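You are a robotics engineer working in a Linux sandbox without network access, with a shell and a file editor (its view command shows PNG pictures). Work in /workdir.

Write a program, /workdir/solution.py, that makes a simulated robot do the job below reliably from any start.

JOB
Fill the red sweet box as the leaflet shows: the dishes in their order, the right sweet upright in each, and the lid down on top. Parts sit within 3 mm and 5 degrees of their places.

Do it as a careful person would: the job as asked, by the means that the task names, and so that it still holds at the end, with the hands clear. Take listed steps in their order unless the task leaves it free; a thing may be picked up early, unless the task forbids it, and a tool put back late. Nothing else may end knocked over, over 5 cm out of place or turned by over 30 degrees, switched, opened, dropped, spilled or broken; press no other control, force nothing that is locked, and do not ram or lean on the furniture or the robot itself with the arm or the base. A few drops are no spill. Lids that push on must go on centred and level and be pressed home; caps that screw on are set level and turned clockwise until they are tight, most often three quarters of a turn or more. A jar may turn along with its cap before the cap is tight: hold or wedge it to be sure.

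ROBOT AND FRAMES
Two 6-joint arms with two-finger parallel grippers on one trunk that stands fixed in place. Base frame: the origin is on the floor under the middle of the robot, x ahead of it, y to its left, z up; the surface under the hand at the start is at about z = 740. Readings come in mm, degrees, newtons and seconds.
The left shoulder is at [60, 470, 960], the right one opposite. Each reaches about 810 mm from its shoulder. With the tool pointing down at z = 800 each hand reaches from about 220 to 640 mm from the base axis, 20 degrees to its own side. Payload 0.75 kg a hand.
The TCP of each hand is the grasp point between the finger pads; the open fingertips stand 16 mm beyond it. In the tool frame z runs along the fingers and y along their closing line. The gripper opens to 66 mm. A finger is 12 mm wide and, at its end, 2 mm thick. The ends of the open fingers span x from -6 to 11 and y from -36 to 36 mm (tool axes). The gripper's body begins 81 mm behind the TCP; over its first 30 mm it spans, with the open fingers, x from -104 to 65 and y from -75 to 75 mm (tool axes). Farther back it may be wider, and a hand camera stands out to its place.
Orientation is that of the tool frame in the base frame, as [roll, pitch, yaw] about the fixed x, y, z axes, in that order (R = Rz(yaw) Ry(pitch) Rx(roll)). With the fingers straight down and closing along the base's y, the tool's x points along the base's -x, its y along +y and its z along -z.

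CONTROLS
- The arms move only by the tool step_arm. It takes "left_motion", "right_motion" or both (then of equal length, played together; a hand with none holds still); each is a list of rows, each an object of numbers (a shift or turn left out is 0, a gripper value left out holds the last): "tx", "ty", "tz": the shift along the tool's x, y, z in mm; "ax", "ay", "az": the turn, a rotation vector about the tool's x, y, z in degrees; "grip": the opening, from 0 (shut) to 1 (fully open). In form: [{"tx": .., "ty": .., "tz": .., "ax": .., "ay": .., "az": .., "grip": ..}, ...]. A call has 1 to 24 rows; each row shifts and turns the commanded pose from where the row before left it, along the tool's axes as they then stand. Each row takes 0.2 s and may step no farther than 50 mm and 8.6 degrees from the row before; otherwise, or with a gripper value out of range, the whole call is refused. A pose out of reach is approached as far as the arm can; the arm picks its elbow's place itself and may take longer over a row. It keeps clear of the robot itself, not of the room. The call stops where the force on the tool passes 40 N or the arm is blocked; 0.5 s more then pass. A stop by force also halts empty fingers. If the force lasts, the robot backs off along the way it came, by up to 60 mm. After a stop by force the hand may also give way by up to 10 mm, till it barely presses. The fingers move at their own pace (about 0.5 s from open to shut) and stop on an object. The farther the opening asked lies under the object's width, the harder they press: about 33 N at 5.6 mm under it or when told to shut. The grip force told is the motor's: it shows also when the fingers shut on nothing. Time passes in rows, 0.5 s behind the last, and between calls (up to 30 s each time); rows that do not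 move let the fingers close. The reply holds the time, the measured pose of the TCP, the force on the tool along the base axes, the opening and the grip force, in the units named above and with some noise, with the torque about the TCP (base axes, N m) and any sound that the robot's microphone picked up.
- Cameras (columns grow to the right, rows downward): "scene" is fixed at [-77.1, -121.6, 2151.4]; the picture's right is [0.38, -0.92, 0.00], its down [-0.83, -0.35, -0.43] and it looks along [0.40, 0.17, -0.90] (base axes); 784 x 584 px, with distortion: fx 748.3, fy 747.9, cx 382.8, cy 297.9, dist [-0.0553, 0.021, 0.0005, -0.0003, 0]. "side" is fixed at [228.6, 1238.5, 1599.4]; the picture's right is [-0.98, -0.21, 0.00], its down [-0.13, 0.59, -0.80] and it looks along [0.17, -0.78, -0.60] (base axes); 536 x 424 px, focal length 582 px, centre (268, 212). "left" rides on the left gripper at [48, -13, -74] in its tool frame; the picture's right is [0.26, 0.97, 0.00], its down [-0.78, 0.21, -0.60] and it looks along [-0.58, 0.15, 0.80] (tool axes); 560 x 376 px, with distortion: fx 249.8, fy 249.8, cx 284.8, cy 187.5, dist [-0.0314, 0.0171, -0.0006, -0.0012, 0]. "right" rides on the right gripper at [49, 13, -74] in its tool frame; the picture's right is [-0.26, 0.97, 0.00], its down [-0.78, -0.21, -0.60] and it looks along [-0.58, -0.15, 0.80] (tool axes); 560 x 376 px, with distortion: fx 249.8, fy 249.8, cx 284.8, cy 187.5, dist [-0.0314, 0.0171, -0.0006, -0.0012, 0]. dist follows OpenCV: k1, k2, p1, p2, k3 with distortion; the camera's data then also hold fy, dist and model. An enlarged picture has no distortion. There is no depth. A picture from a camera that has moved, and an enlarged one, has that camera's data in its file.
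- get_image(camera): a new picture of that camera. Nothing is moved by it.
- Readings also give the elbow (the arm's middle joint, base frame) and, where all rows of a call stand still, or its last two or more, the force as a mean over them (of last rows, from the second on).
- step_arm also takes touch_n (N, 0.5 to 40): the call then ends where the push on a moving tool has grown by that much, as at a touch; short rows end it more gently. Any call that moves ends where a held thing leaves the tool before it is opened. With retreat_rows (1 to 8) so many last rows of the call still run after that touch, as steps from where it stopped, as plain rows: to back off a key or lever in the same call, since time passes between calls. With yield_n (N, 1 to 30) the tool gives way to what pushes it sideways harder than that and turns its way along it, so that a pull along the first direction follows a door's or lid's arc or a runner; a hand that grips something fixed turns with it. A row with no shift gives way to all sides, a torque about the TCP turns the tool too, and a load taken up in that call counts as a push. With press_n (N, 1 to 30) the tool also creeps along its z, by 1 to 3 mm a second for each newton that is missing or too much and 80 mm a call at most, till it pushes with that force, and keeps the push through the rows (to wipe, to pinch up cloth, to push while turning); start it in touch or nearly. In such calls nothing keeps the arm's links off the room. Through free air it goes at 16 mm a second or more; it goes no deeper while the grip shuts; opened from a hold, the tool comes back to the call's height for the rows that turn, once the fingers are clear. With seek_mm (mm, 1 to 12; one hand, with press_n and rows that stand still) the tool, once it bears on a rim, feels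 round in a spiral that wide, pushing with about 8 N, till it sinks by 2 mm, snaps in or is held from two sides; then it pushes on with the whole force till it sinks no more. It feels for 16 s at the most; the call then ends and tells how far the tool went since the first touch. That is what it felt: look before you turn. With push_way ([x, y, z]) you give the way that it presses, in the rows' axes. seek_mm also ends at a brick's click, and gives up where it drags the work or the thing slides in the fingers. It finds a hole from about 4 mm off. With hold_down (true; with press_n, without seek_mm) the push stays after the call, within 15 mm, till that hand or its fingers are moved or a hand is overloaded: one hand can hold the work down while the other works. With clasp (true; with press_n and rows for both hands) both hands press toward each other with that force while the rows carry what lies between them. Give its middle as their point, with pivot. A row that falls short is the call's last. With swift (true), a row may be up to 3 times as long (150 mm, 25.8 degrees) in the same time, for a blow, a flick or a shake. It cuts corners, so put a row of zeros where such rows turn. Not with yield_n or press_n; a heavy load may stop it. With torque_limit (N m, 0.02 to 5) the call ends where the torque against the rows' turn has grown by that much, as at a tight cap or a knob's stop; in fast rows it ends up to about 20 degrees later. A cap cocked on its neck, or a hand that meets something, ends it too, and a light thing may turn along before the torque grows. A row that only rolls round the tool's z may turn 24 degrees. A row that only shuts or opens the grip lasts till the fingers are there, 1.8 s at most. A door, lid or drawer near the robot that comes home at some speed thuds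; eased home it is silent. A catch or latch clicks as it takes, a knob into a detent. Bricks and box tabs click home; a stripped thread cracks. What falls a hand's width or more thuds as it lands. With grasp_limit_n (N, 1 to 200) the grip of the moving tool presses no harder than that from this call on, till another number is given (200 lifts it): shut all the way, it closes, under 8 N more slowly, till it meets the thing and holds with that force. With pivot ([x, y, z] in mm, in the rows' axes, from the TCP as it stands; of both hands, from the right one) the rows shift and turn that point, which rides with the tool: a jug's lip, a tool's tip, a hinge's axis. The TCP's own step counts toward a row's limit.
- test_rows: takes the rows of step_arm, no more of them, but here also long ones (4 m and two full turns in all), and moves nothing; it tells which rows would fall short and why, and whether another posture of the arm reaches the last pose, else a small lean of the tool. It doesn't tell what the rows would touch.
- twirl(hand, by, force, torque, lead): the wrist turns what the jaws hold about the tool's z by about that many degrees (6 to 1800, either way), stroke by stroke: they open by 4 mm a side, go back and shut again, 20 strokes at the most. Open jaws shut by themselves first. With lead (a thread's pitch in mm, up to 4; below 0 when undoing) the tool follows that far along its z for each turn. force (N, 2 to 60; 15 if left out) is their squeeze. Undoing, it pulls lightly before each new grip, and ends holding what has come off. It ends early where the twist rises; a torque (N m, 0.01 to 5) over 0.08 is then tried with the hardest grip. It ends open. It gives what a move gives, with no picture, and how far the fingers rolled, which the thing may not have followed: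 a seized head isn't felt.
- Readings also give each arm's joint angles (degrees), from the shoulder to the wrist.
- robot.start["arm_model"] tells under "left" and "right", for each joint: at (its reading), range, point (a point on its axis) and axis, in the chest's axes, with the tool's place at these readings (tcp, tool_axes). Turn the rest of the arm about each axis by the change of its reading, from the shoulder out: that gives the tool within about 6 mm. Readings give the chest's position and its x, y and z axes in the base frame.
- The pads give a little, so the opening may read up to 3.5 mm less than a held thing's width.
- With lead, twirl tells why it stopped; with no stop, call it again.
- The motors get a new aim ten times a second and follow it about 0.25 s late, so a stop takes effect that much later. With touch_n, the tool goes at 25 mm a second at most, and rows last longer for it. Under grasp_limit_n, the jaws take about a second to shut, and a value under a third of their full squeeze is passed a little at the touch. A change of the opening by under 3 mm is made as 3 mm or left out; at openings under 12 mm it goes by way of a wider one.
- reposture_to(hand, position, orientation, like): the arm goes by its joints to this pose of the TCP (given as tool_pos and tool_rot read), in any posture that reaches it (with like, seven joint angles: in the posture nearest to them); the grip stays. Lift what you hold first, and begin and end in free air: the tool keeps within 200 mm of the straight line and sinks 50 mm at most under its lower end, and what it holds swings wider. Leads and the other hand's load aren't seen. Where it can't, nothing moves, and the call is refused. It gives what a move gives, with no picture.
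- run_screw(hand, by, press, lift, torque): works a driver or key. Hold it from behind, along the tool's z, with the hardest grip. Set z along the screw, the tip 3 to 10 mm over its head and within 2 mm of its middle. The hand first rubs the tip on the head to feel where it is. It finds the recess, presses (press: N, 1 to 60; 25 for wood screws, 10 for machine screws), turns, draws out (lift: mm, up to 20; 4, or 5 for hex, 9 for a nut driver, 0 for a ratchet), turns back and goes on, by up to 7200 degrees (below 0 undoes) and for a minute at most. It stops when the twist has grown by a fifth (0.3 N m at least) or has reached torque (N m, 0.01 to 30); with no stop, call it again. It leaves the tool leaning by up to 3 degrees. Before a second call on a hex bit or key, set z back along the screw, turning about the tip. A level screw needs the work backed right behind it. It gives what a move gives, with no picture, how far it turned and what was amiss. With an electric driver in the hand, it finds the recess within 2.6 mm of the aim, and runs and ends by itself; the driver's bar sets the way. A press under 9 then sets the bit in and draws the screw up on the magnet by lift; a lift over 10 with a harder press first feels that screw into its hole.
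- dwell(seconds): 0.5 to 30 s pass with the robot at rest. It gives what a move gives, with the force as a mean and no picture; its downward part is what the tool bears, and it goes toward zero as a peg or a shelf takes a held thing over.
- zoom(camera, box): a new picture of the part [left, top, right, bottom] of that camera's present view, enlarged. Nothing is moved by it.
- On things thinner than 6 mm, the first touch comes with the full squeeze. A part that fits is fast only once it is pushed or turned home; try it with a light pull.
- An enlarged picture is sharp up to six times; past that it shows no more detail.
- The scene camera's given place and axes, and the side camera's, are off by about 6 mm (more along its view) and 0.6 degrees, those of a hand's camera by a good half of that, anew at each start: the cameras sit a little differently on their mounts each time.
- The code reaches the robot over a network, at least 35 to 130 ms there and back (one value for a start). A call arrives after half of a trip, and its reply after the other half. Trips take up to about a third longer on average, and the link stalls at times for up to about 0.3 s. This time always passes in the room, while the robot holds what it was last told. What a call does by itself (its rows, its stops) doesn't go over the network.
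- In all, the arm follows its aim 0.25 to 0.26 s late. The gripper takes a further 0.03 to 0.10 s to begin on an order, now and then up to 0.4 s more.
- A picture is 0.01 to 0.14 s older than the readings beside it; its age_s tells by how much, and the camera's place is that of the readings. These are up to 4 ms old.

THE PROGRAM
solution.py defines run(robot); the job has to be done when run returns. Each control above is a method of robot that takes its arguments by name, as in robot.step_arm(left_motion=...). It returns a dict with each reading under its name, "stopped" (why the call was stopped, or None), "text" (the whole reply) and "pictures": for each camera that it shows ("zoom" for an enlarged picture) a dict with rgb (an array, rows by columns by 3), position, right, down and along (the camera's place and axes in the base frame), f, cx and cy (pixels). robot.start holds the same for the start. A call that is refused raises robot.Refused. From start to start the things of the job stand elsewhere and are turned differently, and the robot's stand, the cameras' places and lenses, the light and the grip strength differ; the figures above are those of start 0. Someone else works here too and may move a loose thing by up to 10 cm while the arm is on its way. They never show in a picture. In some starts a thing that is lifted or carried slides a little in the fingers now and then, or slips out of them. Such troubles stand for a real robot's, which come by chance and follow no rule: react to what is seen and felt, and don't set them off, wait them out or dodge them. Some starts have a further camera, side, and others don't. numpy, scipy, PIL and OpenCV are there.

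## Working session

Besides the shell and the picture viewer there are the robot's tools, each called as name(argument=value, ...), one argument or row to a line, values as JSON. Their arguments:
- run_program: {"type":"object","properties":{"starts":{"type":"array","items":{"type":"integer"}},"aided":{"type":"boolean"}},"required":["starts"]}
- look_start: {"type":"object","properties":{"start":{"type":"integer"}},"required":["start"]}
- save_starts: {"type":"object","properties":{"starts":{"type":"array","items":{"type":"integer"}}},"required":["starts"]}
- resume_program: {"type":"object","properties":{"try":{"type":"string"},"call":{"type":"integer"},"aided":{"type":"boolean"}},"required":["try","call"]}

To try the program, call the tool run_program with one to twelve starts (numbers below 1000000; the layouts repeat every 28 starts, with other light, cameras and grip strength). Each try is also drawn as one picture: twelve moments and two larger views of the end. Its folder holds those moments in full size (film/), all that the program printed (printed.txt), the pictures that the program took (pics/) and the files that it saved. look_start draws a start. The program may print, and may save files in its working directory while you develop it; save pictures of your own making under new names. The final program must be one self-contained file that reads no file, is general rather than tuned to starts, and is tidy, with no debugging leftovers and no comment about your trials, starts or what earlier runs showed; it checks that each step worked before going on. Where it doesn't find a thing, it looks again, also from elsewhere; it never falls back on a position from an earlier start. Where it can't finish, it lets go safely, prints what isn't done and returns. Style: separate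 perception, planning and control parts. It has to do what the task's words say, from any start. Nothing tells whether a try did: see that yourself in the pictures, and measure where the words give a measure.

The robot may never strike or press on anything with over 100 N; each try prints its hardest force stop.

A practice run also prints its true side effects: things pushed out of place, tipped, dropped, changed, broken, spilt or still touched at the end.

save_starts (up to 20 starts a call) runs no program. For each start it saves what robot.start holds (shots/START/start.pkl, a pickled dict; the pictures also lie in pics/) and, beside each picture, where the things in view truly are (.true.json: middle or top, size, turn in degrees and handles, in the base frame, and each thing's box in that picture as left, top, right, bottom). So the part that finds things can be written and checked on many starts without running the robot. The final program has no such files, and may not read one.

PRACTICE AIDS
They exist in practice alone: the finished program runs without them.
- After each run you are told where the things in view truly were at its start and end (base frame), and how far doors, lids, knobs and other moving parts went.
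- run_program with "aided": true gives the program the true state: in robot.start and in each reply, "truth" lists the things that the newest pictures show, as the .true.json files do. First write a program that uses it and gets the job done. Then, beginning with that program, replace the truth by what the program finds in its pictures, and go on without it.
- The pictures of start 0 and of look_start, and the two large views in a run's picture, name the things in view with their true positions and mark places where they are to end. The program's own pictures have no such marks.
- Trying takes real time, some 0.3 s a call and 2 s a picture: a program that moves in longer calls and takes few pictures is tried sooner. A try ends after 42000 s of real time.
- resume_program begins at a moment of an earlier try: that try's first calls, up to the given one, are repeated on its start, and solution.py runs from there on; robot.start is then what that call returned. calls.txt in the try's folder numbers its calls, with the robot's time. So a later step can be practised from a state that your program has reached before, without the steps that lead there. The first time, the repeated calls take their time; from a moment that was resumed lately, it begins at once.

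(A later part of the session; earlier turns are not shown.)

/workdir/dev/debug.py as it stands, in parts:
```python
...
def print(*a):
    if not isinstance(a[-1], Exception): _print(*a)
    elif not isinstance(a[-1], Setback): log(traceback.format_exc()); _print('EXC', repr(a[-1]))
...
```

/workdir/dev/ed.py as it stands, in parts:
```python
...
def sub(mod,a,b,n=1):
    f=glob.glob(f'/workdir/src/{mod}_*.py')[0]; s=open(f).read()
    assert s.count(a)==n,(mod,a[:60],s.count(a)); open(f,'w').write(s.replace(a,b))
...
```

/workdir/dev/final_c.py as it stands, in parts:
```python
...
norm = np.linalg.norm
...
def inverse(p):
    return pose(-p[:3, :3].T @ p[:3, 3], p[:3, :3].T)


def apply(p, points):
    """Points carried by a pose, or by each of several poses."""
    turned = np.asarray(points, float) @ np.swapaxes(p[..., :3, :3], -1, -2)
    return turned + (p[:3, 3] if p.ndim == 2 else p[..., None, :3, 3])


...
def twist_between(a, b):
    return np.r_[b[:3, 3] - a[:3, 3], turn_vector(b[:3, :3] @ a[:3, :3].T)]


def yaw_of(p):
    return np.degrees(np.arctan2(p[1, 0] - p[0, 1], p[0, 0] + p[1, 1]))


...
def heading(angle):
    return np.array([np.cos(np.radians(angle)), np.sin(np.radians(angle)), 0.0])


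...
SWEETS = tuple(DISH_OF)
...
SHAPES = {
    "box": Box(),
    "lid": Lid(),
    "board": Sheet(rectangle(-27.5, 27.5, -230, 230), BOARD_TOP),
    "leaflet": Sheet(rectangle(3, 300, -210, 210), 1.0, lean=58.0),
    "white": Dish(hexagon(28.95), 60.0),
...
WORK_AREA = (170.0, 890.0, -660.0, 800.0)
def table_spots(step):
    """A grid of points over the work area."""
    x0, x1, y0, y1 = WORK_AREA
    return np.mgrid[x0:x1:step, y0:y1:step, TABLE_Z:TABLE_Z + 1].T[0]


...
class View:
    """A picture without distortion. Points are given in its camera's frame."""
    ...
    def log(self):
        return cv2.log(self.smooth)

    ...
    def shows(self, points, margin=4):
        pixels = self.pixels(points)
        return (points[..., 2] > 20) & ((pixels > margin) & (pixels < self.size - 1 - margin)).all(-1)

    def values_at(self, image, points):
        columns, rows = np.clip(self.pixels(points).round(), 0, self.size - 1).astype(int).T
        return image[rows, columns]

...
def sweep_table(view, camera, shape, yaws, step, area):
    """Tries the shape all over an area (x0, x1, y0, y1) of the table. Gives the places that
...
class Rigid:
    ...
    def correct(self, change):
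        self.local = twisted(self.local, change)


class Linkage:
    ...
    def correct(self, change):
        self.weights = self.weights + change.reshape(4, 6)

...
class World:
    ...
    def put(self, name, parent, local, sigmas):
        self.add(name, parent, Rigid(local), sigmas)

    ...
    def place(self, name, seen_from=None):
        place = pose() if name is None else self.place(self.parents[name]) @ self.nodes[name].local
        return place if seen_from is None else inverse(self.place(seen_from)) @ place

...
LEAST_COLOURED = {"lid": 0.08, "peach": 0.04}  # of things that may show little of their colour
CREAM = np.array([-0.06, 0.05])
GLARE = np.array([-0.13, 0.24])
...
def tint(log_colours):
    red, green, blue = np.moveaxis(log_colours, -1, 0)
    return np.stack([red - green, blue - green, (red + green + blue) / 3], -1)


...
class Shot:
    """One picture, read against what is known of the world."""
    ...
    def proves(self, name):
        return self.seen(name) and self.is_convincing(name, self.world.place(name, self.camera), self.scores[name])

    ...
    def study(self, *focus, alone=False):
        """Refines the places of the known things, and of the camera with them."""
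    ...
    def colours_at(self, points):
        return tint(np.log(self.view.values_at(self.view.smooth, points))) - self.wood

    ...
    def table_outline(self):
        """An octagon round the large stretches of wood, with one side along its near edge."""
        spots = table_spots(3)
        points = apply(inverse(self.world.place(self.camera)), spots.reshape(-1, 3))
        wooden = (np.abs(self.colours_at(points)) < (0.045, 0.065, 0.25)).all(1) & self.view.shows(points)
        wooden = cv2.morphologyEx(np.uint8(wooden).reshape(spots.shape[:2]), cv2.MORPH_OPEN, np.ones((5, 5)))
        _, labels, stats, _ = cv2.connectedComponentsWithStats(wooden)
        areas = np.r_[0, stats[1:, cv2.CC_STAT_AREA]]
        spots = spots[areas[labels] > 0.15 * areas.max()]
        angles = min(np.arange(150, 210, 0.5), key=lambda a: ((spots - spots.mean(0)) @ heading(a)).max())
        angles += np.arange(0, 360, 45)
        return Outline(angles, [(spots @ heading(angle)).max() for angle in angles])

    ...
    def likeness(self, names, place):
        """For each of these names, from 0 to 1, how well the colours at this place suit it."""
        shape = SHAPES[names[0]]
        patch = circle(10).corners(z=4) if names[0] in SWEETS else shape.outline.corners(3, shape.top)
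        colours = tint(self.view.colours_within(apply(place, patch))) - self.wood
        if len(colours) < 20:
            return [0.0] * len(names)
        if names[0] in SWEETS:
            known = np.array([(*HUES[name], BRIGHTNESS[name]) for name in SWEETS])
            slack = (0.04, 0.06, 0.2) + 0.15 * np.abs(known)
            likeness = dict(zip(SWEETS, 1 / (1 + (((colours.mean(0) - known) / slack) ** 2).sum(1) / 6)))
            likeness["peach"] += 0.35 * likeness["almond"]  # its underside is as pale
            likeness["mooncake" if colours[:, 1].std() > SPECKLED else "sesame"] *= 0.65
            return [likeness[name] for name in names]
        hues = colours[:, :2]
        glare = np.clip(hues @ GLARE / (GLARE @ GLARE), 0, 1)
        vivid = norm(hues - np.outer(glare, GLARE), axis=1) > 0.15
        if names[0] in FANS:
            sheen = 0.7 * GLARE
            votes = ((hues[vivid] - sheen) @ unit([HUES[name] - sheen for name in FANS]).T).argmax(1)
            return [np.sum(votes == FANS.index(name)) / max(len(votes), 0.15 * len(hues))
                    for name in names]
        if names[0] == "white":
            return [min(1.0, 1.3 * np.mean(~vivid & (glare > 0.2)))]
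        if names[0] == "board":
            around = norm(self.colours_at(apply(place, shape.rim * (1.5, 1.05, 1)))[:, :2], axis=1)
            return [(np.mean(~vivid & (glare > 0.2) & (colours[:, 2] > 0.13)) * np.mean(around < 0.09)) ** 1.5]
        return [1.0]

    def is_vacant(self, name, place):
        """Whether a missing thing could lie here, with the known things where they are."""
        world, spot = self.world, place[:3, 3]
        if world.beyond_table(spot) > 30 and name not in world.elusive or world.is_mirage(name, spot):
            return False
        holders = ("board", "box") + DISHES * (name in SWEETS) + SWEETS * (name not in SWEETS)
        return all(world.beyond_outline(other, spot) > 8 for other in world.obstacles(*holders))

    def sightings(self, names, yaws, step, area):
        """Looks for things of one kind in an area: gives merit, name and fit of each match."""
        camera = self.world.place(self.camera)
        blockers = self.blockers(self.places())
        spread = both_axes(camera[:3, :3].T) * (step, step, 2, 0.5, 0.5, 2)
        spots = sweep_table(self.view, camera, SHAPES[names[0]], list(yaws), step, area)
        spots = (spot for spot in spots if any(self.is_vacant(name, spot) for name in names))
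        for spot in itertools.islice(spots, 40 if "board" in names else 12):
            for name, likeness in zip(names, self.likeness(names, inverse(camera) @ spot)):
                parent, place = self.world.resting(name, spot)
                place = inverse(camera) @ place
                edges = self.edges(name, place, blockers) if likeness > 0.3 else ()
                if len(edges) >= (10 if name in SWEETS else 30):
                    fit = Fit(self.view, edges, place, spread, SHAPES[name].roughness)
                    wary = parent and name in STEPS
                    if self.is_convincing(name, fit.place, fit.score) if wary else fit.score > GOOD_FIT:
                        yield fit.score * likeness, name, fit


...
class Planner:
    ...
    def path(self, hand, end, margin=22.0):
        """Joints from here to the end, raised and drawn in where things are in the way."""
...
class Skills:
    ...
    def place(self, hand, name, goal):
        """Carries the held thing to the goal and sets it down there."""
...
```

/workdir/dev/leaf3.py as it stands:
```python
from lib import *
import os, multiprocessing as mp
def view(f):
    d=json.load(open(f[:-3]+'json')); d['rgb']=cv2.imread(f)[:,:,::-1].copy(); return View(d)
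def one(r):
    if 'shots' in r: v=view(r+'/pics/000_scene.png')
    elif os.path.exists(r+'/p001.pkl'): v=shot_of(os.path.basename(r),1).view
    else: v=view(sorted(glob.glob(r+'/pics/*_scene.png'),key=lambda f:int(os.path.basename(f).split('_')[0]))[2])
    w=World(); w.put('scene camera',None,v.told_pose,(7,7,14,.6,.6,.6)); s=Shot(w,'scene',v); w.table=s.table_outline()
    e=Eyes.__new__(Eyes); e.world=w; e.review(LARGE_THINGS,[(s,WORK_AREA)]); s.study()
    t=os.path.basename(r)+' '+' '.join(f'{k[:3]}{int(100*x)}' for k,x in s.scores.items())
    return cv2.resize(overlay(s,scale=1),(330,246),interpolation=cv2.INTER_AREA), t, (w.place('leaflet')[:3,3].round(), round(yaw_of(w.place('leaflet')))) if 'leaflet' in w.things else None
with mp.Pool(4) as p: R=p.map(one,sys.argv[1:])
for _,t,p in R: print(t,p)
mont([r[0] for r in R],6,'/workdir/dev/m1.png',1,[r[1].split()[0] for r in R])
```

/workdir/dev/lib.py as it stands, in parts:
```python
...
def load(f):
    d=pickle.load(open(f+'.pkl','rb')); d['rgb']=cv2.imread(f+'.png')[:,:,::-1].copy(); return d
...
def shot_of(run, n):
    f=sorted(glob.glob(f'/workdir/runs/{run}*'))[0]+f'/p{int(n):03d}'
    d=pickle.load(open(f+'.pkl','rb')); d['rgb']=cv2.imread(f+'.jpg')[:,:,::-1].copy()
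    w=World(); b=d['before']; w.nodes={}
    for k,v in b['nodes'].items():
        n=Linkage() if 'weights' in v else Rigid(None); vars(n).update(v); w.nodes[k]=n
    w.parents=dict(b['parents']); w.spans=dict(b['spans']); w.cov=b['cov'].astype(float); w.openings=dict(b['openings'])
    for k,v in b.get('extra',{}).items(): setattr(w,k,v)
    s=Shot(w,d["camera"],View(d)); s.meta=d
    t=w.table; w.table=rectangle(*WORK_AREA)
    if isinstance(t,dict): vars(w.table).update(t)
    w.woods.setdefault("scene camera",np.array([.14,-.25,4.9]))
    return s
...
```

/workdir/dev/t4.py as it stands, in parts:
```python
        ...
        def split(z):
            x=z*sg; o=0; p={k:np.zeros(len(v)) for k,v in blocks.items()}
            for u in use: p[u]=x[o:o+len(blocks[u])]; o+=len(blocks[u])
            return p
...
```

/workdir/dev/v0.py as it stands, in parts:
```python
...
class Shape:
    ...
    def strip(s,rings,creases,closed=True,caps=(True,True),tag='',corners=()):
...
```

```bash
cd /workdir; cp dev/final_c.py solution.py; grep -E "PICK|PLACED|SETBACK|AUDIT" runs/028_start840015/log.txt | cut -c1-200; sed -n '/PICK lid/,$p' runs/028_start840015/log.txt | grep -v "line z" | cut -c1-170; echo; for f in runs/01[6-9]*/log.txt runs/02*/log.txt; do awk -v f=$f '/PICK lid .* to box/{on=1;n=0;h=$5" "$7} on&&/ p[0-9]+ [lr] /{last=$0} on&&/held lid/{n++; if(n==2){print f,h,last; on=0}} on&&/SETBACK/{print f,h,"SB",last; on=0}' $f; done | cut -c6-170
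```

```text
1405.0 c168 PICK sesame left tilt 28 cost 5.9 to box at [400.6 155.  760. ] lean 0 TRUE [399.0, 156.0, 762.0] 0
1445.8 c199 PLACED sesame (array([-0.5,  0.1,  0. ,  0.1, -0. ]), 'TRUE r=63.4 a=-0.3 foot=[749.0, 775.0] tilt=0 yaw=-17')
1493.6 c231 AUDIT True
1493.6 c231 PICK lid right tilt 52 cost 7.3 to box at [ 470.8 -289.7  740.1] lean 0 TRUE [473.0, -288.0, 770.0] 0
1515.7 c244 SETBACK box is not where it was
1536.4 c268 SETBACK box is not where it was
1556.2 c292 SETBACK box is not where it was
1587.2 c327 PLACED lid [ 3.4  3.7  0.  -0.   0.  42.5]
1591.2 c363 PICK lid right tilt 52 cost 7.0 to box at [ 538.9 -404.5  740. ] lean 0 TRUE [541.0, -402.0, 770.0] 0
1648.0 c392 PLACED lid (array([ 0.7,  0.6,  0.1,  0.4, -0.1]), 'TRUE r=1.0 a=-24.0 foot=[749.0, 810.0] tilt=0 yaw=0')
1493.6 c231 PICK lid right tilt 52 cost 7.3 to box at [ 470.8 -289.7  740.1] lean 0 TRUE [473.0, -288.0, 770.0] 0
1501.0 c234     p151 r lid71
1504.1 c237     p152 r lid73
1507.1 c239    grip 0 {'grasp_limit_n': 200.0} -> 23.1 25.4
1509.1 c241     p153 r lid76
1509.1 c241    held lid vs plan [-0.  -0.2  0.5 -0.1  0.4 -0.1] open 23.1
1515.7 c244     p154 r box33 lid73 orange38 blue25 pink28 green23 yellow42 almond42 tea28 taro34
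1515.7 c244 SETBACK box is not where it was
1517.1 c245    grip 0 {'grasp_limit_n': 200.0} -> 23.1 24.9
1524.2 c263 SURVEY p170 missing ['white', 'green', 'yellow', 'pink', 'purple', 'orange', 'blue', 'mooncake', 'taro', 'tea', 'almond', 'sesame', 'foil', 'peach']
1528.9 c265     p171 r lid3
1528.9 c265     p171 r lid14
1528.9 c265    held lid vs plan [ 0.  -0.2  0.5 -0.1  0.3 -0.1] open 24.0
1536.4 c268     p172 r box19 lid12
1536.4 c268 SETBACK box is not where it was
1537.5 c269    grip 0 {'grasp_limit_n': 200.0} -> 23.4 25.7
1544.6 c287 SURVEY p188 missing ['white', 'green', 'yellow', 'pink', 'purple', 'orange', 'blue', 'mooncake', 'taro', 'tea', 'almond', 'sesame', 'foil', 'peach']
1549.0 c289     p189 r lid16
1549.0 c289     p189 r lid17
1549.0 c289    held lid vs plan [ 0.  -0.2  0.5 -0.1  0.3 -0.1] open 23.7
1556.2 c292     p190 r box19 lid16
1556.2 c292 SETBACK box is not where it was
1557.4 c293    grip 0 {'grasp_limit_n': 200.0} -> 23.1 24.8
1564.4 c311 SURVEY p206 missing ['white', 'green', 'yellow', 'pink', 'purple', 'orange', 'blue', 'mooncake', 'taro', 'tea', 'almond', 'sesame', 'foil', 'peach']
1569.1 c313     p207 r lid15
1569.1 c313     p207 r lid15
1569.1 c313    held lid vs plan [ 0.  -0.2  0.5 -0.1  0.3 -0.1] open 23.7
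1574.5 c315     p208 r lid16
1574.5 c315     p208 r lid15
1574.5 c315    held lid vs plan [ 0.  -0.2  0.5 -0.1  0.3 -0.1] open 23.1
1581.4 c321     p209 r lid23
1581.4 c321     p209 r lid22
1581.4 c321    held lid vs plan [ 0.  -0.2  0.5 -0.1  0.3 -0.1] open 23.1
1582.8 c322    grip 36.0 {'grasp_limit_n': 200.0} -> 36.0 0.0
1585.4 c324    grip 66.0 {} -> 66.0 0.2
1587.2 c326     p210 r lid74
1587.2 c327     p211 r lid74
1587.2 c327 PLACED lid [ 3.4  3.7  0.  -0.   0.  42.5]
1591.2 c347 SURVEY p230 missing ['blue']
1591.2 c363 SURVEY p246 missing []
1591.2 c363 PICK lid right tilt 52 cost 7.0 to box at [ 538.9 -404.5  740. ] lean 0 TRUE [541.0, -402.0, 770.0] 0
1617.6 c365     p247 r lid71 board62
1619.3 c367     p248 r lid72 board68
1622.9 c369    grip 0 {'grasp_limit_n': 200.0} -> 23.1 24.7
1624.9 c371     p249 r lid72 board67
1624.9 c371    held lid vs plan [-0.5 -0.1 -0.6 -0.  -0.6 -0.2] open 23.1
1631.4 c374     p250 r box46 lid72 orange36 yellow37 pink34 green23 white60 mooncake34 almond37 taro29
1631.4 c374    held lid vs plan [-0.5 -0.1 -0.5 -0.1 -0.6 -0.3] open 23.1
1638.0 c381     p251 r lid75 orange31 pink36 blue19 yellow34 green25 almond40 tea38 taro30 foil31
1638.0 c381    held lid vs plan [-0.4 -0.2 -0.5 -0.  -0.6 -0.3] open 23.1
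1640.0 c384     p252 r lid75 orange28 pink31 yellow33 green22 almond37 tea44 taro30 foil33
1640.0 c384    held lid vs plan [-0.4 -0.2 -0.5 -0.1 -0.6 -0.3] open 23.1
1642.2 c386     p253 r lid75 pink32 blue34 yellow30 green26 almond40 tea43 taro34 foil38
1642.2 c386    held lid vs plan [-0.6 -0.3 -0.7  0.2 -0.9 -0.3] open 23.1
1643.5 c387    grip 36.0 {'grasp_limit_n': 200.0} -> 36.3 0.0
1646.2 c389    grip 66.0 {} -> 66.0 0.0
1648.0 c391     p254 r lid77 purple36 orange52 pink48 blue42 yellow51 green44 white58 peach29 mooncake55 almond29 sesame33 taro30 foil39
1648.0 c392     p255 r box51 lid78 purple38 orange53 pink48 blue44 yellow43 green47 white58 peach29 mooncake55 almond29 sesame34 taro30 foil34
1648.0 c392 PLACED lid (array([ 0.7,  0.6,  0.1,  0.4, -0.1]), 'TRUE r=1.0 a=-24.0 foot=[749.0, 810.0] tilt=0 yaw=0')
1655.4 c395 END real 467 cpu 112

016_start1/log.txt left 0 1143.6 c795     p357 l box37 lid74 purple46 orange38 pink37 blue33 yellow59 green19 white46 mooncake23 almond35 tea31 sesame22
016_start2/log.txt left 15 1103.8 c758     p343 l box43 lid84 pink53 yellow46 purple44 green45 orange62 blue40 white53 mooncake45 tea49 peach58 taro49 sesame52
016_start8/log.txt left 0  980.9 c689     p301 l box37 lid79 blue38 green40 orange42 yellow51 pink21 white49 mooncake31 almond51 foil76 taro30
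016_start9/log.txt left 0 1068.9 c761     p358 l box48 lid83 purple50 orange56 pink49 blue43 white61 mooncake41 almond54 tea42 sesame38
017_start10/log.txt left 15 1082.8 c783     p349 l box40 lid84 yellow43 pink46 green40 purple40 blue36 orange56 white52 board64 mooncake44 tea51 peach64 taro32 foil6
017_start13/log.txt right 46 1071.8 c780     p369 r box39 lid83 orange35 pink40 yellow49 green35 white62 mooncake34 almond39 taro37
017_start15/log.txt right 38 1163.1 c802     p365 r box40 lid80 purple39 pink44 orange26 yellow54 blue59 green34 white43 tea42 almond39 taro44 foil53
017_start16/log.txt left 15 1237.6 c842     p387 l box40 lid78 purple54 pink39 orange40 blue45 green28 white51 mooncake18 peach70 tea27 almond45 foil29
017_start17/log.txt left 15 1193.1 c847     p358 l box41 lid75 purple51 pink42 orange42 blue52 green25 white56 peach73 tea39 almond49 foil40
017_start18/log.txt right 46  991.4 c694     p317 r box42 lid80 orange44 pink41 yellow55 green36 white59 mooncake38 almond44 tea40 taro37
018_start0/log.txt left 15  999.4 c684     p304 l box38 lid79 pink43 yellow43 purple40 green43 orange51 blue21 white49 mooncake45 tea27 peach55 taro36 sesame46
018_start11/log.txt left 0 1091.4 c781     p349 l box39 lid76 blue41 green44 orange36 yellow45 purple41 white54 mooncake28 almond47 foil85 taro32
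018_start3/log.txt left 0 1031.6 c737     p325 l box39 lid79 purple38 orange48 pink39 blue37 yellow65 green22 white54 mooncake34 almond41 tea30 sesame22
018_start5/log.txt left 15  924.1 c669     p308 l box40 lid86 yellow39 pink50 green37 purple40 blue34 orange45 white68 mooncake58 tea48 taro21 peach46 sesame52
018_start6/log.txt left 0 1051.4 c716     p313 l box40 lid78 purple52 orange39 pink41 blue36 yellow57 green22 white55 mooncake27 almond44 tea33 sesame26
019_start12/log.txt right 46  916.5 c659     p278 r box46 lid85 blue36 purple41 pink46 yellow51 sesame58 tea42 taro42
019_start14/log.txt left 15  970.0 c730     p298 l box42 lid83 pink55 yellow48 purple40 orange49 blue35 white57 mooncake54 tea60 peach55 taro32 sesame50
019_start19/log.txt right 46 1133.0 c821     p365 r box37 lid79 orange31 pink35 yellow46 green30 white53 mooncake38 almond37 tea26 taro26 foil34
019_start28/log.txt left 15 1029.2 c752     p312 l box41 lid85 yellow46 pink48 green40 purple40 blue37 orange49 white59 mooncake50 tea48 taro34 peach61 sesame53
019_start35/log.txt left 0  998.5 c710     p315 l box42 lid84 yellow67 pink53 green42 purple34 orange48 white57 mooncake32 tea62 peach38 foil43
019_start7/log.txt left 0 1090.7 c794     p355 l box44 lid84 yellow63 pink55 green38 purple36 blue33 orange47 white55 board61 mooncake36 taro50 tea57 peach38 foil41
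021_start38/log.txt left 46 SB 1398.3 c254     p142 l lid77 board39
021_start38/log.txt left 38 SB 1423.0 c271     p146 l lid82 board64
021_start38/log.txt left 38 1475.1 c307     p158 l box38 lid84 pink53 green28 purple41 blue48 orange39 board59 peach51 almond42 foil27
028_start840015/log.txt right 52 SB 1515.7 c244     p154 r box33 lid73 orange38 blue25 pink28 green23 yellow42 almond42 tea28 taro34
028_start840015/log.txt right 52 1631.4 c374     p250 r box46 lid72 orange36 yellow37 pink34 green23 white60 mooncake34 almond37 taro29
```

```bash
cd /workdir/dev; OMP_NUM_THREADS=1 python leaf3.py ../shots/1?? ../shots/? ../shots/1?
```

```text
100 lea66 lid80 box60 boa60 (array([675., -53., 746.]), 2)
101 lea84 lid73 box46 boa68 (array([693., -91., 744.]), -8)
102 lea60 lid88 box48 boa65 (array([675., 146., 746.]), 21)
103 lea81 lid68 box65 (array([699.,  30., 745.]), 23)
104 lea75 lid84 box66 boa67 (array([688., 205., 744.]), 20)
105 lea81 lid59 box54 boa80 (array([680., -28., 746.]), -14)
106 lea86 lid67 box66 boa53 (array([694., 101., 743.]), 17)
107 lea83 lid55 box63 (array([684.,  92., 743.]), 16)
108 lea77 lid55 box49 boa72 (array([642.,  39., 747.]), -11)
109 lea43 lid55 boa56 (array([361., 156., 736.]), 7)
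110 lid85 box62 None
111 lea42 lid85 box58 boa66 (array([663., 142., 724.]), 2)
112 lea77 lid82 box57 boa53 (array([727., 171., 747.]), -6)
113 lea74 lid76 box54 boa57 (array([718., -21., 743.]), -1)
114 lea65 lid85 box64 boa76 (array([711.,  92., 745.]), -9)
115 lea82 lid80 box55 (array([740.,  48., 743.]), -1)
116 lea81 lid89 box68 boa59 (array([705., -62., 746.]), 2)
117  None
118 lea75 box59 boa51 (array([692., -25., 746.]), -19)
119 lea63 lid89 box65 boa69 (array([704., 111., 745.]), -1)
0 boa50 None
1 lea69 lid84 box60 boa76 (array([705., -18., 744.]), 0)
2 lea81 lid64 box59 boa72 (array([689.,  87., 745.]), -10)
3 lea78 lid81 box53 boa58 (array([733.,  49., 746.]), -1)
4 lea74 lid82 box57 boa50 (array([696., -67., 747.]), 2)
5 lea52 (array([554., 511., 742.]), 10)
6 lea79 lid54 box57 (array([703., -14., 745.]), -18)
7 lea76 lid80 box52 boa59 (array([697.,  99., 745.]), -1)
8 lea83 lid84 box60 boa57 (array([758., 182., 746.]), 18)
9 lea85 lid83 box69 boa65 (array([755., 103., 745.]), 17)
10 lea79 lid37 boa68 (array([640., 235., 746.]), 6)
11 lea80 lid57 box55 boa66 (array([682., -70., 744.]), -17)
12 lea63 lid84 box52 boa66 (array([693.,   1., 744.]), 15)
13 lea78 lid79 box53 (array([676., 117., 745.]), 3)
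14 lea79 lid60 box48 boa64 (array([638., 173., 746.]), 4)
15 lea85 lid35 boa72 (array([657., -92., 742.]), 0)
16 lea65 lid85 box59 boa65 (array([675., -55., 745.]), 2)
17 lea80 lid43 box49 boa70 (array([699., -98., 744.]), -7)
18 lea81 lid70 box65 boa65 (array([660., 135., 746.]), 22)
19 lea79 lid82 box38 boa50 (array([684.,  34., 742.]), 24)
```

View /workdir/dev/m1.png

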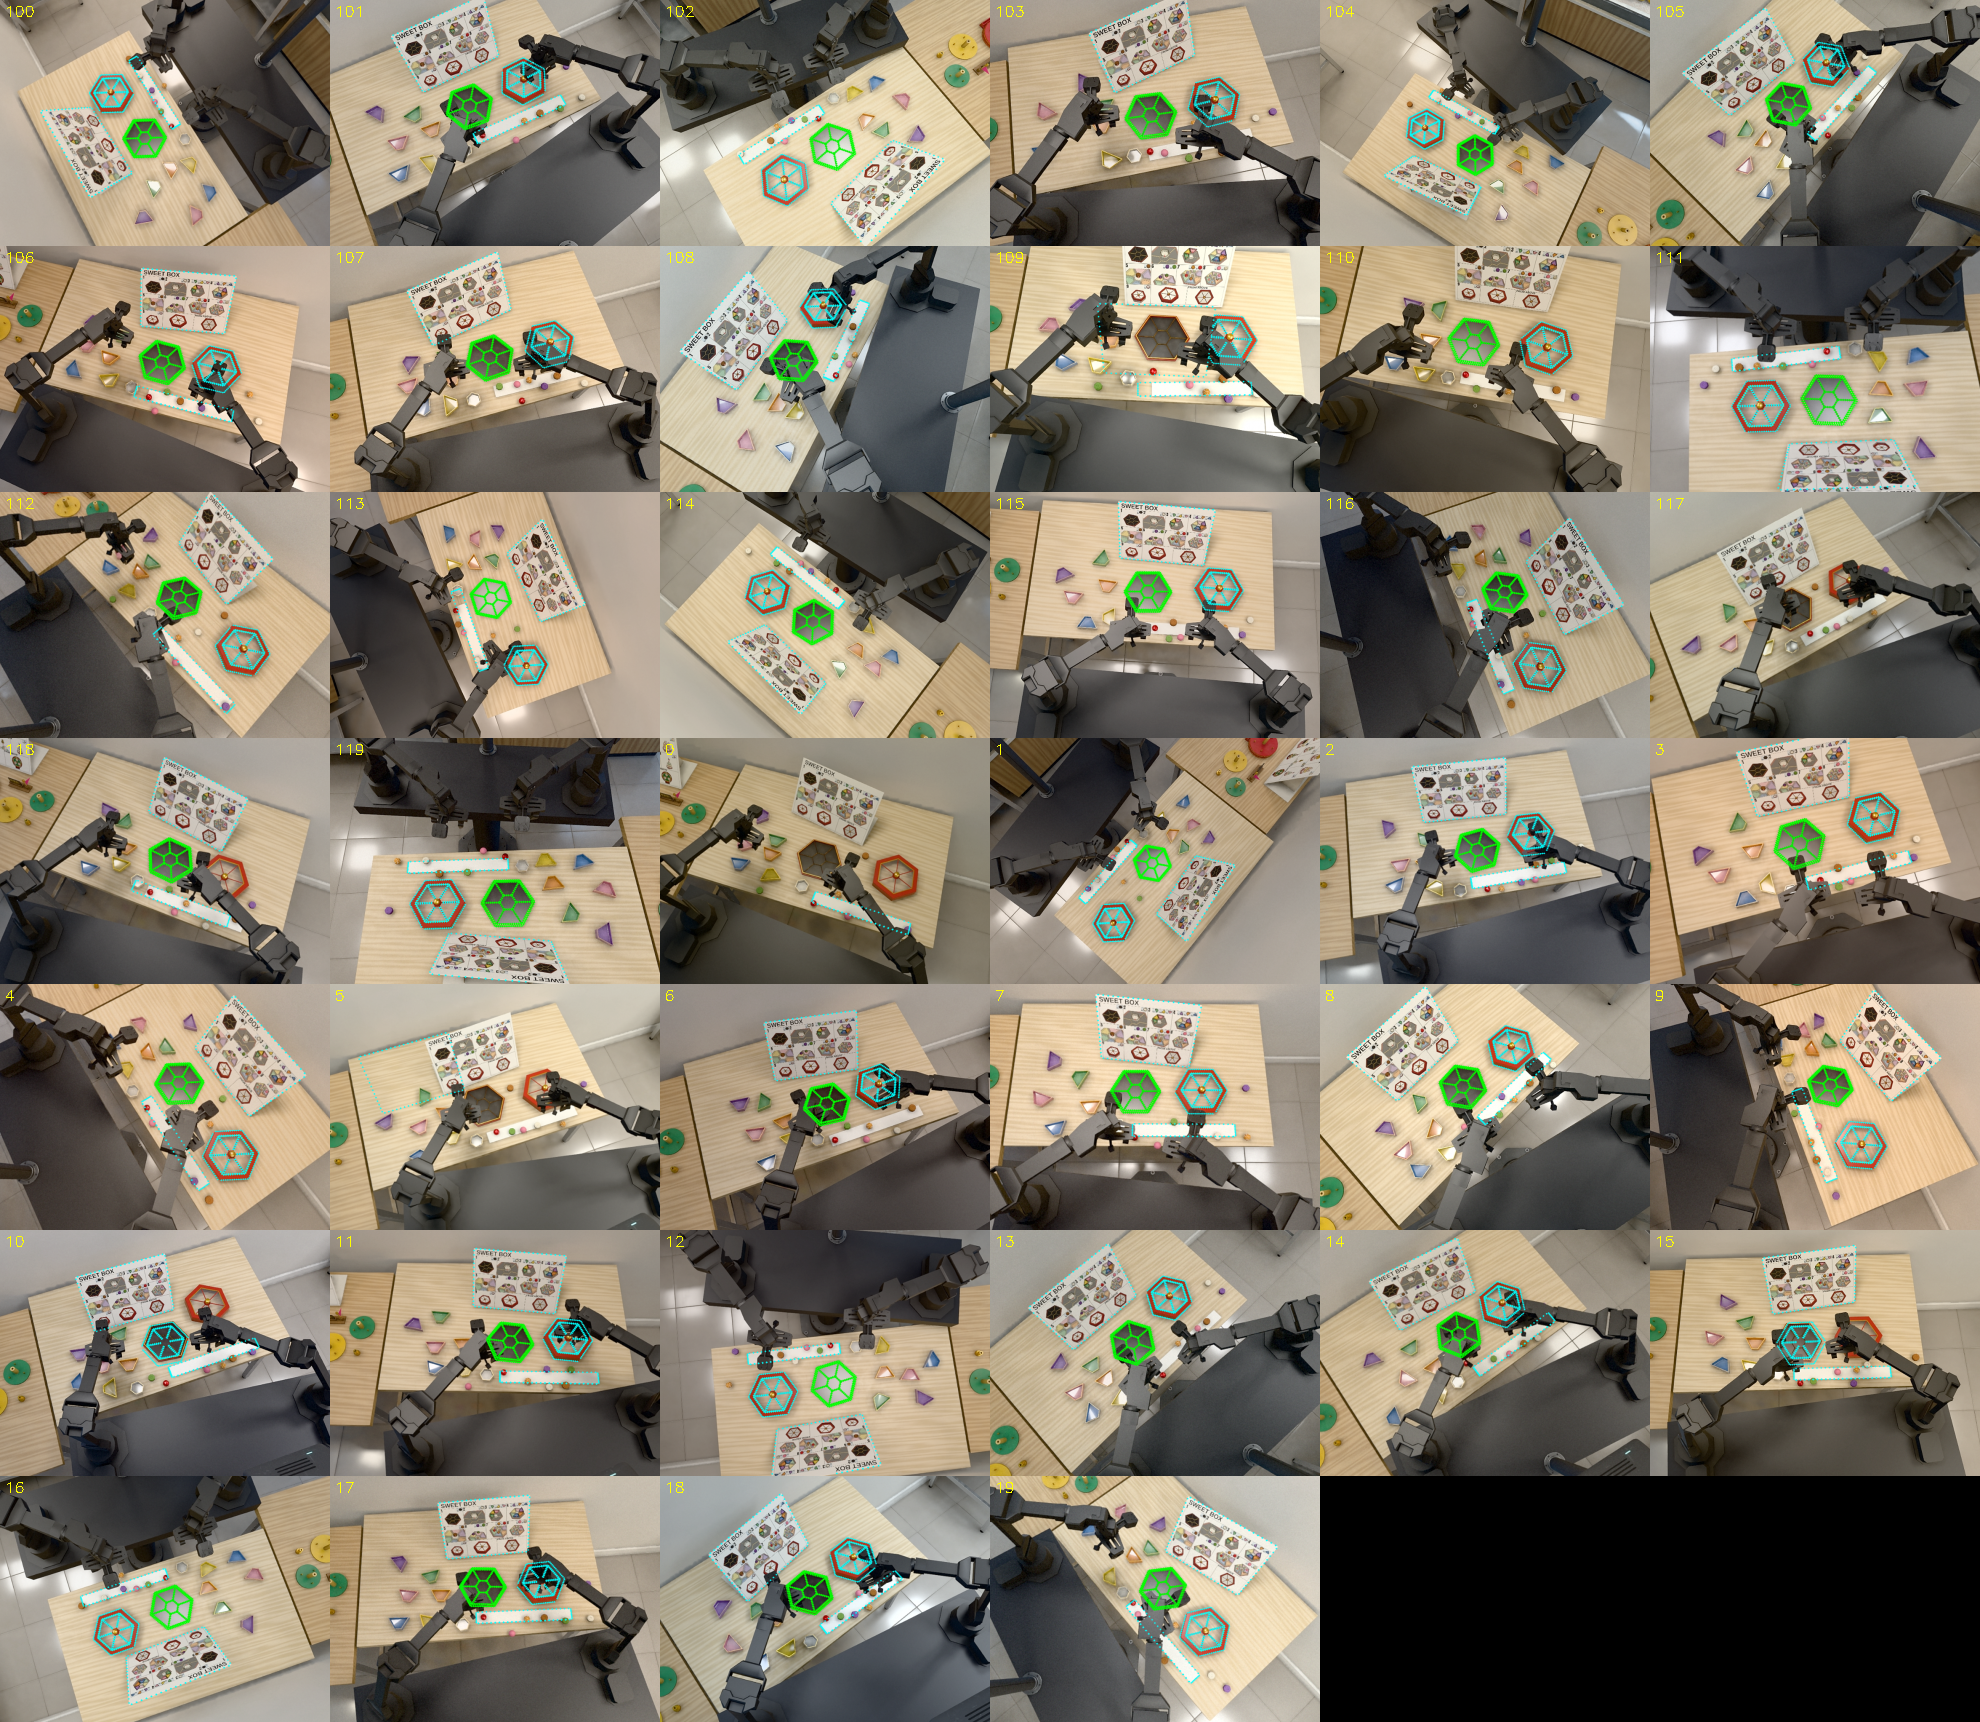

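```bash
cd /workdir; for f in runs/01[6-9]*/log.txt runs/02*/log.txt; do awk -v f=$f '/PICK lid .* to box/{on=1;n=0} on&&/ p[0-9]+ [lr] /{last=$3} on&&/held lid/{n++; if(n==2){print f,last; on=0}} on&&/SETBACK/{print f,last; on=0}' $f; done | sed 's#runs/##; s#/log.txt p# #' > dev/lidshots.txt; cd dev; cat > t70.py <<'E'
from lib import *
import multiprocessing as mp
def one(l):
    run,n=l.split(); run+='/../'+run; s=shot_of(run,n); s.study('lid','box'); 
    if 'box' not in s.scores: return l.strip()+' no score'
    ref=s.world.place('box',s.camera); rng=np.random.default_rng(int(n)); out=[]
    pr=lambda s:sum(s.proves(k) for k in SWEETS)
    t=f"{l.strip()} {s.scores['box']:.2f}/{pr(s)} | "
    for d in (8,15,25,40,60,90):
        s=shot_of(run,n); s.world.nodes['box'].correct(np.r_[heading(rng.uniform(0,360))*d,0,0,rng.uniform(-1,1)*d/6]); s.study('lid','box')
        t+=f"{s.scores.get('box',0):.2f}/{pr(s)}:{norm(twist_between(ref,s.world.place('box',s.camera))):.0f} "
    return t
with mp.Pool(2) as p:
    for t in p.imap(one,open('lidshots.txt').readlines()): print(t,flush=True)
E
OMP_NUM_THREADS=1 python t70.py
```

```text
016_start1 357 0.37/0 | 0.26/0:8 0.16/0:15 0.10/0:25 0.10/0:40 0.12/0:60 0.06/0:91 
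016_start2 343 0.44/3 | 0.31/1:7 0.18/2:15 0.14/1:25 0.09/0:41 0.10/0:59 0.10/0:90 
016_start8 301 0.37/1 | 0.20/0:8 0.16/1:15 0.12/0:25 0.08/0:41 0.11/0:60 0.11/0:90 
016_start9 358 0.48/1 | 0.47/1:0 0.20/1:14 0.15/1:25 0.12/1:41 0.09/0:60 0.18/0:91 
017_start10 349 0.40/1 | 0.24/0:8 0.23/0:14 0.15/0:25 0.07/0:40 0.09/0:60 0.10/0:90 
017_start13 369 0.40/1 | 0.27/0:6 0.18/0:15 0.17/0:25 0.09/1:40 0.08/0:57 0.10/0:90 
017_start15 365 0.40/2 | 0.29/0:8 0.16/0:15 0.09/0:25 0.11/0:40 0.06/0:60 0.12/0:90 
017_start16 387 0.40/2 | 0.24/1:7 0.17/1:15 0.17/0:25 0.05/0:40 0.11/0:60 0.10/0:90 
017_start17 358 0.41/4 | 0.32/1:7 0.22/2:13 0.11/0:25 0.11/0:40 0.10/0:61 0.09/0:90 
017_start18 317 0.42/1 | 0.27/0:7 0.21/0:13 0.15/0:26 0.08/0:41 0.10/0:61 0.12/0:90 
018_start0 304 0.38/1 | 0.24/0:8 0.18/0:14 0.08/0:25 0.08/0:40 0.11/0:60 0.08/0:91 
018_start11 349 0.40/1 | 0.23/1:7 0.16/0:14 0.11/0:25 0.09/0:40 0.21/0:61 0.08/0:90 
018_start3 325 0.40/1 | 0.24/0:9 0.16/0:16 0.10/1:25 0.09/0:41 0.10/0:60 0.10/0:91 
018_start5 308 0.41/2 | 0.26/0:8 0.18/2:14 0.11/0:25 0.08/0:39 0.10/0:60 0.10/0:90 
018_start6 313 0.41/1 | 0.16/0:8 0.12/0:15 0.11/0:25 0.09/0:40 0.11/0:60 0.11/0:90 
019_start12 278 0.46/2 | 0.46/2:0 0.24/0:14 0.12/0:25 0.09/0:42 0.10/0:61 0.14/0:91 
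019_start14 298 0.43/2 | 0.29/1:8 0.23/0:15 0.17/0:25 0.11/0:40 0.08/0:61 0.11/0:91 
019_start19 365 0.38/0 | 0.26/0:2 0.17/0:13 0.07/0:25 0.06/0:40 0.07/0:60 0.08/0:90 
019_start28 312 0.42/1 | 0.27/0:9 0.21/0:15 0.11/0:25 0.10/0:40 0.06/0:61 0.09/0:90 
019_start35 315 0.43/0 | 0.26/0:9 0.16/0:15 0.10/0:25 0.07/0:40 0.12/0:60 0.10/0:90 
019_start7 355 0.44/0 | 0.23/0:7 0.22/0:14 0.08/0:25 0.08/0:40 0.13/0:60 0.10/0:90 
021_start38 142 no score
021_start38 146 no score
021_start38 158 0.38/2 | 0.26/1:5 0.26/0:16 0.12/0:24 0.10/0:41 0.11/0:60 0.13/0:91 
028_start840015 154 0.33/1 | 0.29/0:4 0.28/0:22 0.21/0:27 0.12/0:40 0.09/0:52 0.12/0:90 
028_start840015 250 0.47/0 | 0.40/0:8 0.50/0:4 0.16/0:25 0.49/0:55 0.00/0:62 0.09/0:90 
```

```bash
cd /workdir/dev; cat ed.py; grep -n "def table_spots" -A5 ../src/*.py; cat > firsts.py <<'E'
from lib import *
import os, multiprocessing as mp
def view(f):
    d=json.load(open(f[:-3]+'json')); d['rgb']=cv2.imread(f)[:,:,::-1].copy(); return View(d)
def first(r):
    if 'shots' in r: v=view(r+'/pics/000_scene.png')
    elif os.path.exists(r+'/p001.pkl'):
        d=pickle.load(open(r+'/p001.pkl','rb')); d['rgb']=cv2.imread(r+'/p001.jpg')[:,:,::-1].copy(); v=View(d)
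    else: v=view(sorted(glob.glob(r+'/pics/*_scene.png'),key=lambda f:int(os.path.basename(f).split('_')[0]))[2])
    w=World(); w.put('scene camera',None,v.told_pose,(7,7,14,.6,.6,.6)); return Shot(w,'scene',v)
PARKED_RUNS=list({r.split('start')[1]:r for r in sorted(glob.glob('/workdir/runs/01[6-9]_*')+glob.glob('/workdir/runs/02[023467]_*')+glob.glob('/workdir/runs/03[1-9]_*'))}.values())
SHOTS=sorted(glob.glob('/workdir/shots/*'),key=lambda r:int(os.path.basename(r)))
E
cat > t71.py <<'E'
from firsts import *
def one(r):
    s=first(r); spots=table_spots(8).reshape(-1,3); p=apply(inverse(s.view.told_pose),spots); p=p[s.view.shows(p)]
    c=tint(np.log(s.view.values_at(s.view.smooth,p))); m=np.median(c,0); tol=np.array((0.045,0.065,0.25))
    k=c[::20]; n=(np.abs(c[:,None]-k)<tol*.6).all(2); mode=np.median(c[n[:,n.sum(0).argmax()]],0)
    rest=(np.abs(k-mode)>tol*1.5).any(1)
    return f"{os.path.basename(r)[-12:]} {(np.abs(c-mode)<tol).all(1).mean():.2f} off {np.abs((m-mode)/tol).max():.2f} {n.mean(0).max():.2f}/{n.mean(0)[rest].max():.2f}", mode
with mp.Pool(2) as p: R=p.map(one,PARKED_RUNS+SHOTS)
for i in range(0,len(R),4): print(' | '.join(r[0] for r in R[i:i+4]))
M=np.array([r[1] for r in R]); print(M.min(0),M.max(0))
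E
OMP_NUM_THREADS=1 python t71.py
```

```text
import glob
def sub(mod,a,b,n=1):
    f=glob.glob(f'/workdir/src/{mod}_*.py')[0]; s=open(f).read()
    assert s.count(a)==n,(mod,a[:60],s.count(a)); open(f,'w').write(s.replace(a,b))
def between(mod,a,b,new):
    f=glob.glob(f'/workdir/src/{mod}_*.py')[0]; s=open(f).read()
    assert s.count(a)==1,(mod,a[:60],s.count(a)); i=s.index(a); j=s.index(b,i+1) if b else len(s); open(f,'w').write(s[:i]+new+s[j:])
../src/b_parts.py:317:def table_spots(step):
../src/b_parts.py-318-    """A grid of points over the work area."""
../src/b_parts.py-319-    x0, x1, y0, y1 = WORK_AREA
../src/b_parts.py-320-    return np.mgrid[x0:x1:step, y0:y1:step, TABLE_Z:TABLE_Z + 1].T[0]
../src/b_parts.py-321-
../src/b_parts.py-322-
016_start1 0.50 off 0.26 0.45/0.09 | 017_start15 0.53 off 0.24 0.44/0.07 | 017_start17 0.50 off 0.39 0.41/0.06 | 016_start2 0.48 off 0.37 0.43/0.11
016_start8 0.45 off 0.39 0.41/0.19 | 016_start9 0.49 off 0.39 0.42/0.09 | 017_start10 0.45 off 0.43 0.39/0.12 | 017_start13 0.51 off 0.24 0.46/0.12
017_start16 0.48 off 0.28 0.42/0.09 | 017_start18 0.50 off 0.23 0.37/0.16 | 018_start0 0.47 off 0.40 0.42/0.12 | 018_start11 0.49 off 0.34 0.42/0.07
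018_start3 0.47 off 0.32 0.40/0.15 | 018_start5 0.45 off 0.41 0.40/0.20 | 018_start6 0.48 off 0.38 0.39/0.09 | 019_start7 0.46 off 0.28 0.41/0.14
019_start12 0.50 off 0.20 0.45/0.11 | 019_start14 0.51 off 0.26 0.46/0.13 | 019_start19 0.53 off 0.24 0.48/0.10 | 019_start28 0.48 off 0.28 0.44/0.15
019_start35 0.45 off 0.31 0.41/0.13 | 022_start30 0.49 off 0.24 0.42/0.12 | 022_start32 0.50 off 0.30 0.44/0.08 | 022_start36 0.46 off 0.33 0.41/0.09
020_start38 0.45 off 0.50 0.37/0.11 | 022_start41 0.50 off 0.30 0.45/0.09 | 020_start44 0.53 off 0.25 0.48/0.13 | 022_start40 0.49 off 0.27 0.43/0.09
022_start46 0.51 off 0.26 0.40/0.16 | 023_start20 0.47 off 0.41 0.43/0.15 | 023_start21 0.52 off 0.27 0.44/0.08 | 023_start22 0.54 off 0.22 0.47/0.09
023_start23 0.52 off 0.22 0.43/0.09 | 023_start24 0.55 off 0.23 0.46/0.07 | 023_start25 0.54 off 0.20 0.50/0.10 | 024_start26 0.51 off 0.26 0.43/0.10
024_start27 0.50 off 0.22 0.45/0.11 | 024_start43 0.55 off 0.17 0.50/0.10 | 024_start45 0.49 off 0.15 0.34/0.07 | 024_start56 0.48 off 0.34 0.43/0.18
024_start60 0.52 off 0.27 0.45/0.07 | 26_start1009 0.49 off 0.32 0.41/0.06 | 6_start20011 0.51 off 0.28 0.47/0.10 | _start300003 0.49 off 0.39 0.43/0.07
026_start437 0.53 off 0.25 0.44/0.06 | 26_start5550 0.52 off 0.22 0.48/0.09 | _start777000 0.51 off 0.28 0.46/0.10 | 7_start14005 0.50 off 0.35 0.44/0.15
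_start280008 0.44 off 0.26 0.34/0.12 | 27_start2802 0.48 off 0.26 0.40/0.15 | 7_start56007 0.44 off 0.38 0.38/0.15 | _start840015 0.55 off 0.23 0.48/0.07
27_start8403 0.46 off 0.36 0.39/0.12 | 0 0.38 off 1.21 0.32/0.11 | 1 0.49 off 0.33 0.42/0.10 | 2 0.41 off 0.65 0.37/0.10
3 0.45 off 0.55 0.39/0.12 | 4 0.44 off 0.48 0.38/0.08 | 5 0.39 off 0.82 0.35/0.18 | 6 0.43 off 0.55 0.33/0.09
7 0.42 off 0.48 0.38/0.14 | 8 0.42 off 0.66 0.38/0.15 | 9 0.45 off 0.60 0.39/0.09 | 10 0.35 off 0.71 0.30/0.12
11 0.40 off 0.59 0.34/0.07 | 12 0.49 off 0.26 0.43/0.10 | 13 0.47 off 0.36 0.42/0.12 | 14 0.45 off 0.39 0.39/0.12
15 0.46 off 0.44 0.38/0.07 | 16 0.48 off 0.31 0.41/0.09 | 17 0.43 off 0.66 0.35/0.06 | 18 0.41 off 0.42 0.28/0.14
19 0.45 off 0.42 0.40/0.09 | 28 0.41 off 0.65 0.37/0.15 | 29 0.51 off 0.25 0.46/0.08 | 30 0.44 off 0.44 0.37/0.08
31 0.42 off 0.51 0.38/0.12 | 32 0.44 off 0.58 0.38/0.07 | 33 0.49 off 0.33 0.44/0.13 | 34 0.44 off 0.39 0.38/0.08
35 0.44 off 0.35 0.41/0.13 | 36 0.46 off 0.33 0.41/0.09 | 37 0.44 off 0.29 0.37/0.11 | 38 0.35 off 1.00 0.28/0.10
39 0.44 off 0.34 0.35/0.07 | 40 0.41 off 0.53 0.35/0.09 | 41 0.42 off 0.68 0.38/0.08 | 42 0.41 off 0.50 0.36/0.14
43 0.46 off 0.34 0.41/0.10 | 44 0.51 off 0.28 0.46/0.11 | 45 0.43 off 0.39 0.27/0.06 | 46 0.46 off 0.38 0.35/0.15
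47 0.41 off 0.53 0.37/0.09 | 100 0.50 off 0.28 0.44/0.10 | 101 0.47 off 0.39 0.41/0.08 | 102 0.52 off 0.21 0.48/0.14
103 0.43 off 0.57 0.38/0.10 | 104 0.42 off 0.59 0.36/0.20 | 105 0.45 off 0.43 0.38/0.07 | 106 0.42 off 0.43 0.32/0.12
107 0.43 off 0.49 0.37/0.09 | 108 0.48 off 0.30 0.43/0.09 | 109 0.41 off 0.50 0.33/0.11 | 110 0.42 off 0.48 0.36/0.11
111 0.50 off 0.28 0.46/0.13 | 112 0.45 off 0.62 0.39/0.08 | 113 0.49 off 0.30 0.43/0.09 | 114 0.47 off 0.38 0.43/0.12
115 0.42 off 0.65 0.38/0.14 | 116 0.45 off 0.50 0.35/0.06 | 117 0.36 off 1.34 0.32/0.15 | 118 0.40 off 0.84 0.33/0.07
119 0.45 off 0.34 0.41/0.12
[ 0.04 -0.3   5.08] [ 0.22 -0.15  5.47]
```

```bash
cd /workdir/dev; cp -r ../src src_c; cat > e90.py <<'E'
from ed import *
sub('f','''CREAM = np.array''','''GRAIN = np.array([0.045, 0.065, 0.25])  # how much the wood itself varies
CREAM = np.array''')
sub('f','''        wooden = (np.abs(self.colours_at(points)) < (0.045, 0.065, 0.25)).all(1) & self.view.shows(points)
''','''        colours, shown = self.colours_at(points), self.view.shows(points)
        samples = colours[shown][::97]
        alike = (np.abs(samples[:, None] - samples) < 0.6 * GRAIN).all(2)
        wooden = (np.abs(colours - samples[alike[alike.sum(1).argmax()]].mean(0)) < GRAIN).all(1) & shown
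''')
sub('f','''        if names[0] == "white":
''','''        if names[0] == "leaflet":
            return [1 - 2.5 * np.mean((np.abs(colours) < 1.3 * GRAIN).all(1))]
        if names[0] == "white":
''')
sub('f','''40 if "board" in names else 12''','''40 if names[0] in ("board", "leaflet") else 12''')
E
python e90.py; cat > t72.py <<'E'
from firsts import *
for r in sys.argv[1:]:
    s=first(r); w=s.world; w.table=s.table_outline(); cam=w.place(s.camera); sh=SHAPES['leaflet']
    S=sweep_table(s.view,cam,sh,list(np.arange(-36,37,1.5)),4.,WORK_AREA)
    print(r,len(S),[(i,p[:2,3].tolist(),round(yaw_of(p)),round(s.likeness(['leaflet'],inverse(cam)@p)[0].item(),2),int(s.is_vacant('leaflet',p))) for i,p in enumerate(S) if s.likeness(['leaflet'],inverse(cam)@p)[0]>.5][:5])
    print('   ',[(round(float(m),2),round(float(f.score),2),(cam@f.place)[:3,3].round().tolist()) for m,_,f in s.sightings(['leaflet'],np.arange(-36,37,1.5),4.,WORK_AREA)][:5])
E
python t72.py ../runs/027_start8403 ../shots/{109,110,111,0,5,117}
```

```text
../runs/027_start8403 107 [(7, [170.0, 348.0], -2, 0.71, 0), (8, [170.0, -120.0], 0, 0.88, 0), (9, [170.0, -152.0], 0, 0.9, 0), (12, [170.0, -208.0], 2, 0.93, 0), (14, [174.0, 400.0], 2, 0.61, 0)]
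    []
../shots/109 67 [(20, [658.0, 128.0], 4, 0.75, 1)]
    [(0.36, 0.48, [660.0, 126.0, 741.0])]
../shots/110 101 [(31, [642.0, 52.0], 6, 0.5, 1), (38, [690.0, 32.0], 10, 0.92, 1), (75, [210.0, -92.0], -34, 0.62, 0)]
    [(0.73, 0.79, [688.0, 33.0, 741.0])]
../shots/111 75 [(0, [218.0, -160.0], 8, 1.0, 0), (2, [214.0, -124.0], 8, 1.0, 0), (5, [178.0, 156.0], 8, 1.0, 0), (6, [206.0, -64.0], 8, 1.0, 0), (9, [170.0, 220.0], 8, 1.0, 0)]
    []
../shots/0 133 [(0, [746.0, 192.0], -8, 0.83, 1), (2, [762.0, 300.0], -8, 0.57, 1), (3, [754.0, 248.0], -8, 0.69, 1), (5, [710.0, 192.0], -8, 0.63, 1), (13, [558.0, 784.0], 4, 0.61, 1)]
    [(0.64, 0.77, [745.0, 192.0, 741.0]), (0.2, 0.43, [735.0, 108.0, 741.0]), (0.29, 0.51, [759.0, 301.0, 741.0]), (0.36, 0.52, [752.0, 247.0, 741.0]), (0.3, 0.48, [710.0, 192.0, 739.0])]
../shots/5 97 [(0, [634.0, 204.0], 15, 0.83, 1), (2, [646.0, 164.0], 15, 0.65, 1), (8, [622.0, 252.0], 15, 0.59, 1)]
    [(0.57, 0.69, [632.0, 206.0, 742.0]), (0.16, 0.52, [662.0, 99.0, 741.0]), (0.33, 0.51, [645.0, 161.0, 741.0]), (0.32, 0.54, [621.0, 251.0, 741.0]), (0.2, 0.49, [611.0, 289.0, 741.0])]
../shots/117 98 [(0, [650.0, 216.0], 16, 0.52, 1), (57, [306.0, -124.0], 36, 0.52, 0), (74, [186.0, -44.0], 10, 0.51, 0), (92, [338.0, 48.0], 3, 0.53, 1)]
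    [(0.36, 0.69, [647.0, 216.0, 742.0]), (0.24, 0.55, [618.0, 320.0, 741.0]), (0.24, 0.55, [635.0, 261.0, 740.0]), (0.17, 0.48, [679.0, 110.0, 741.0]), (0.22, 0.5, [662.0, 167.0, 741.0])]
```

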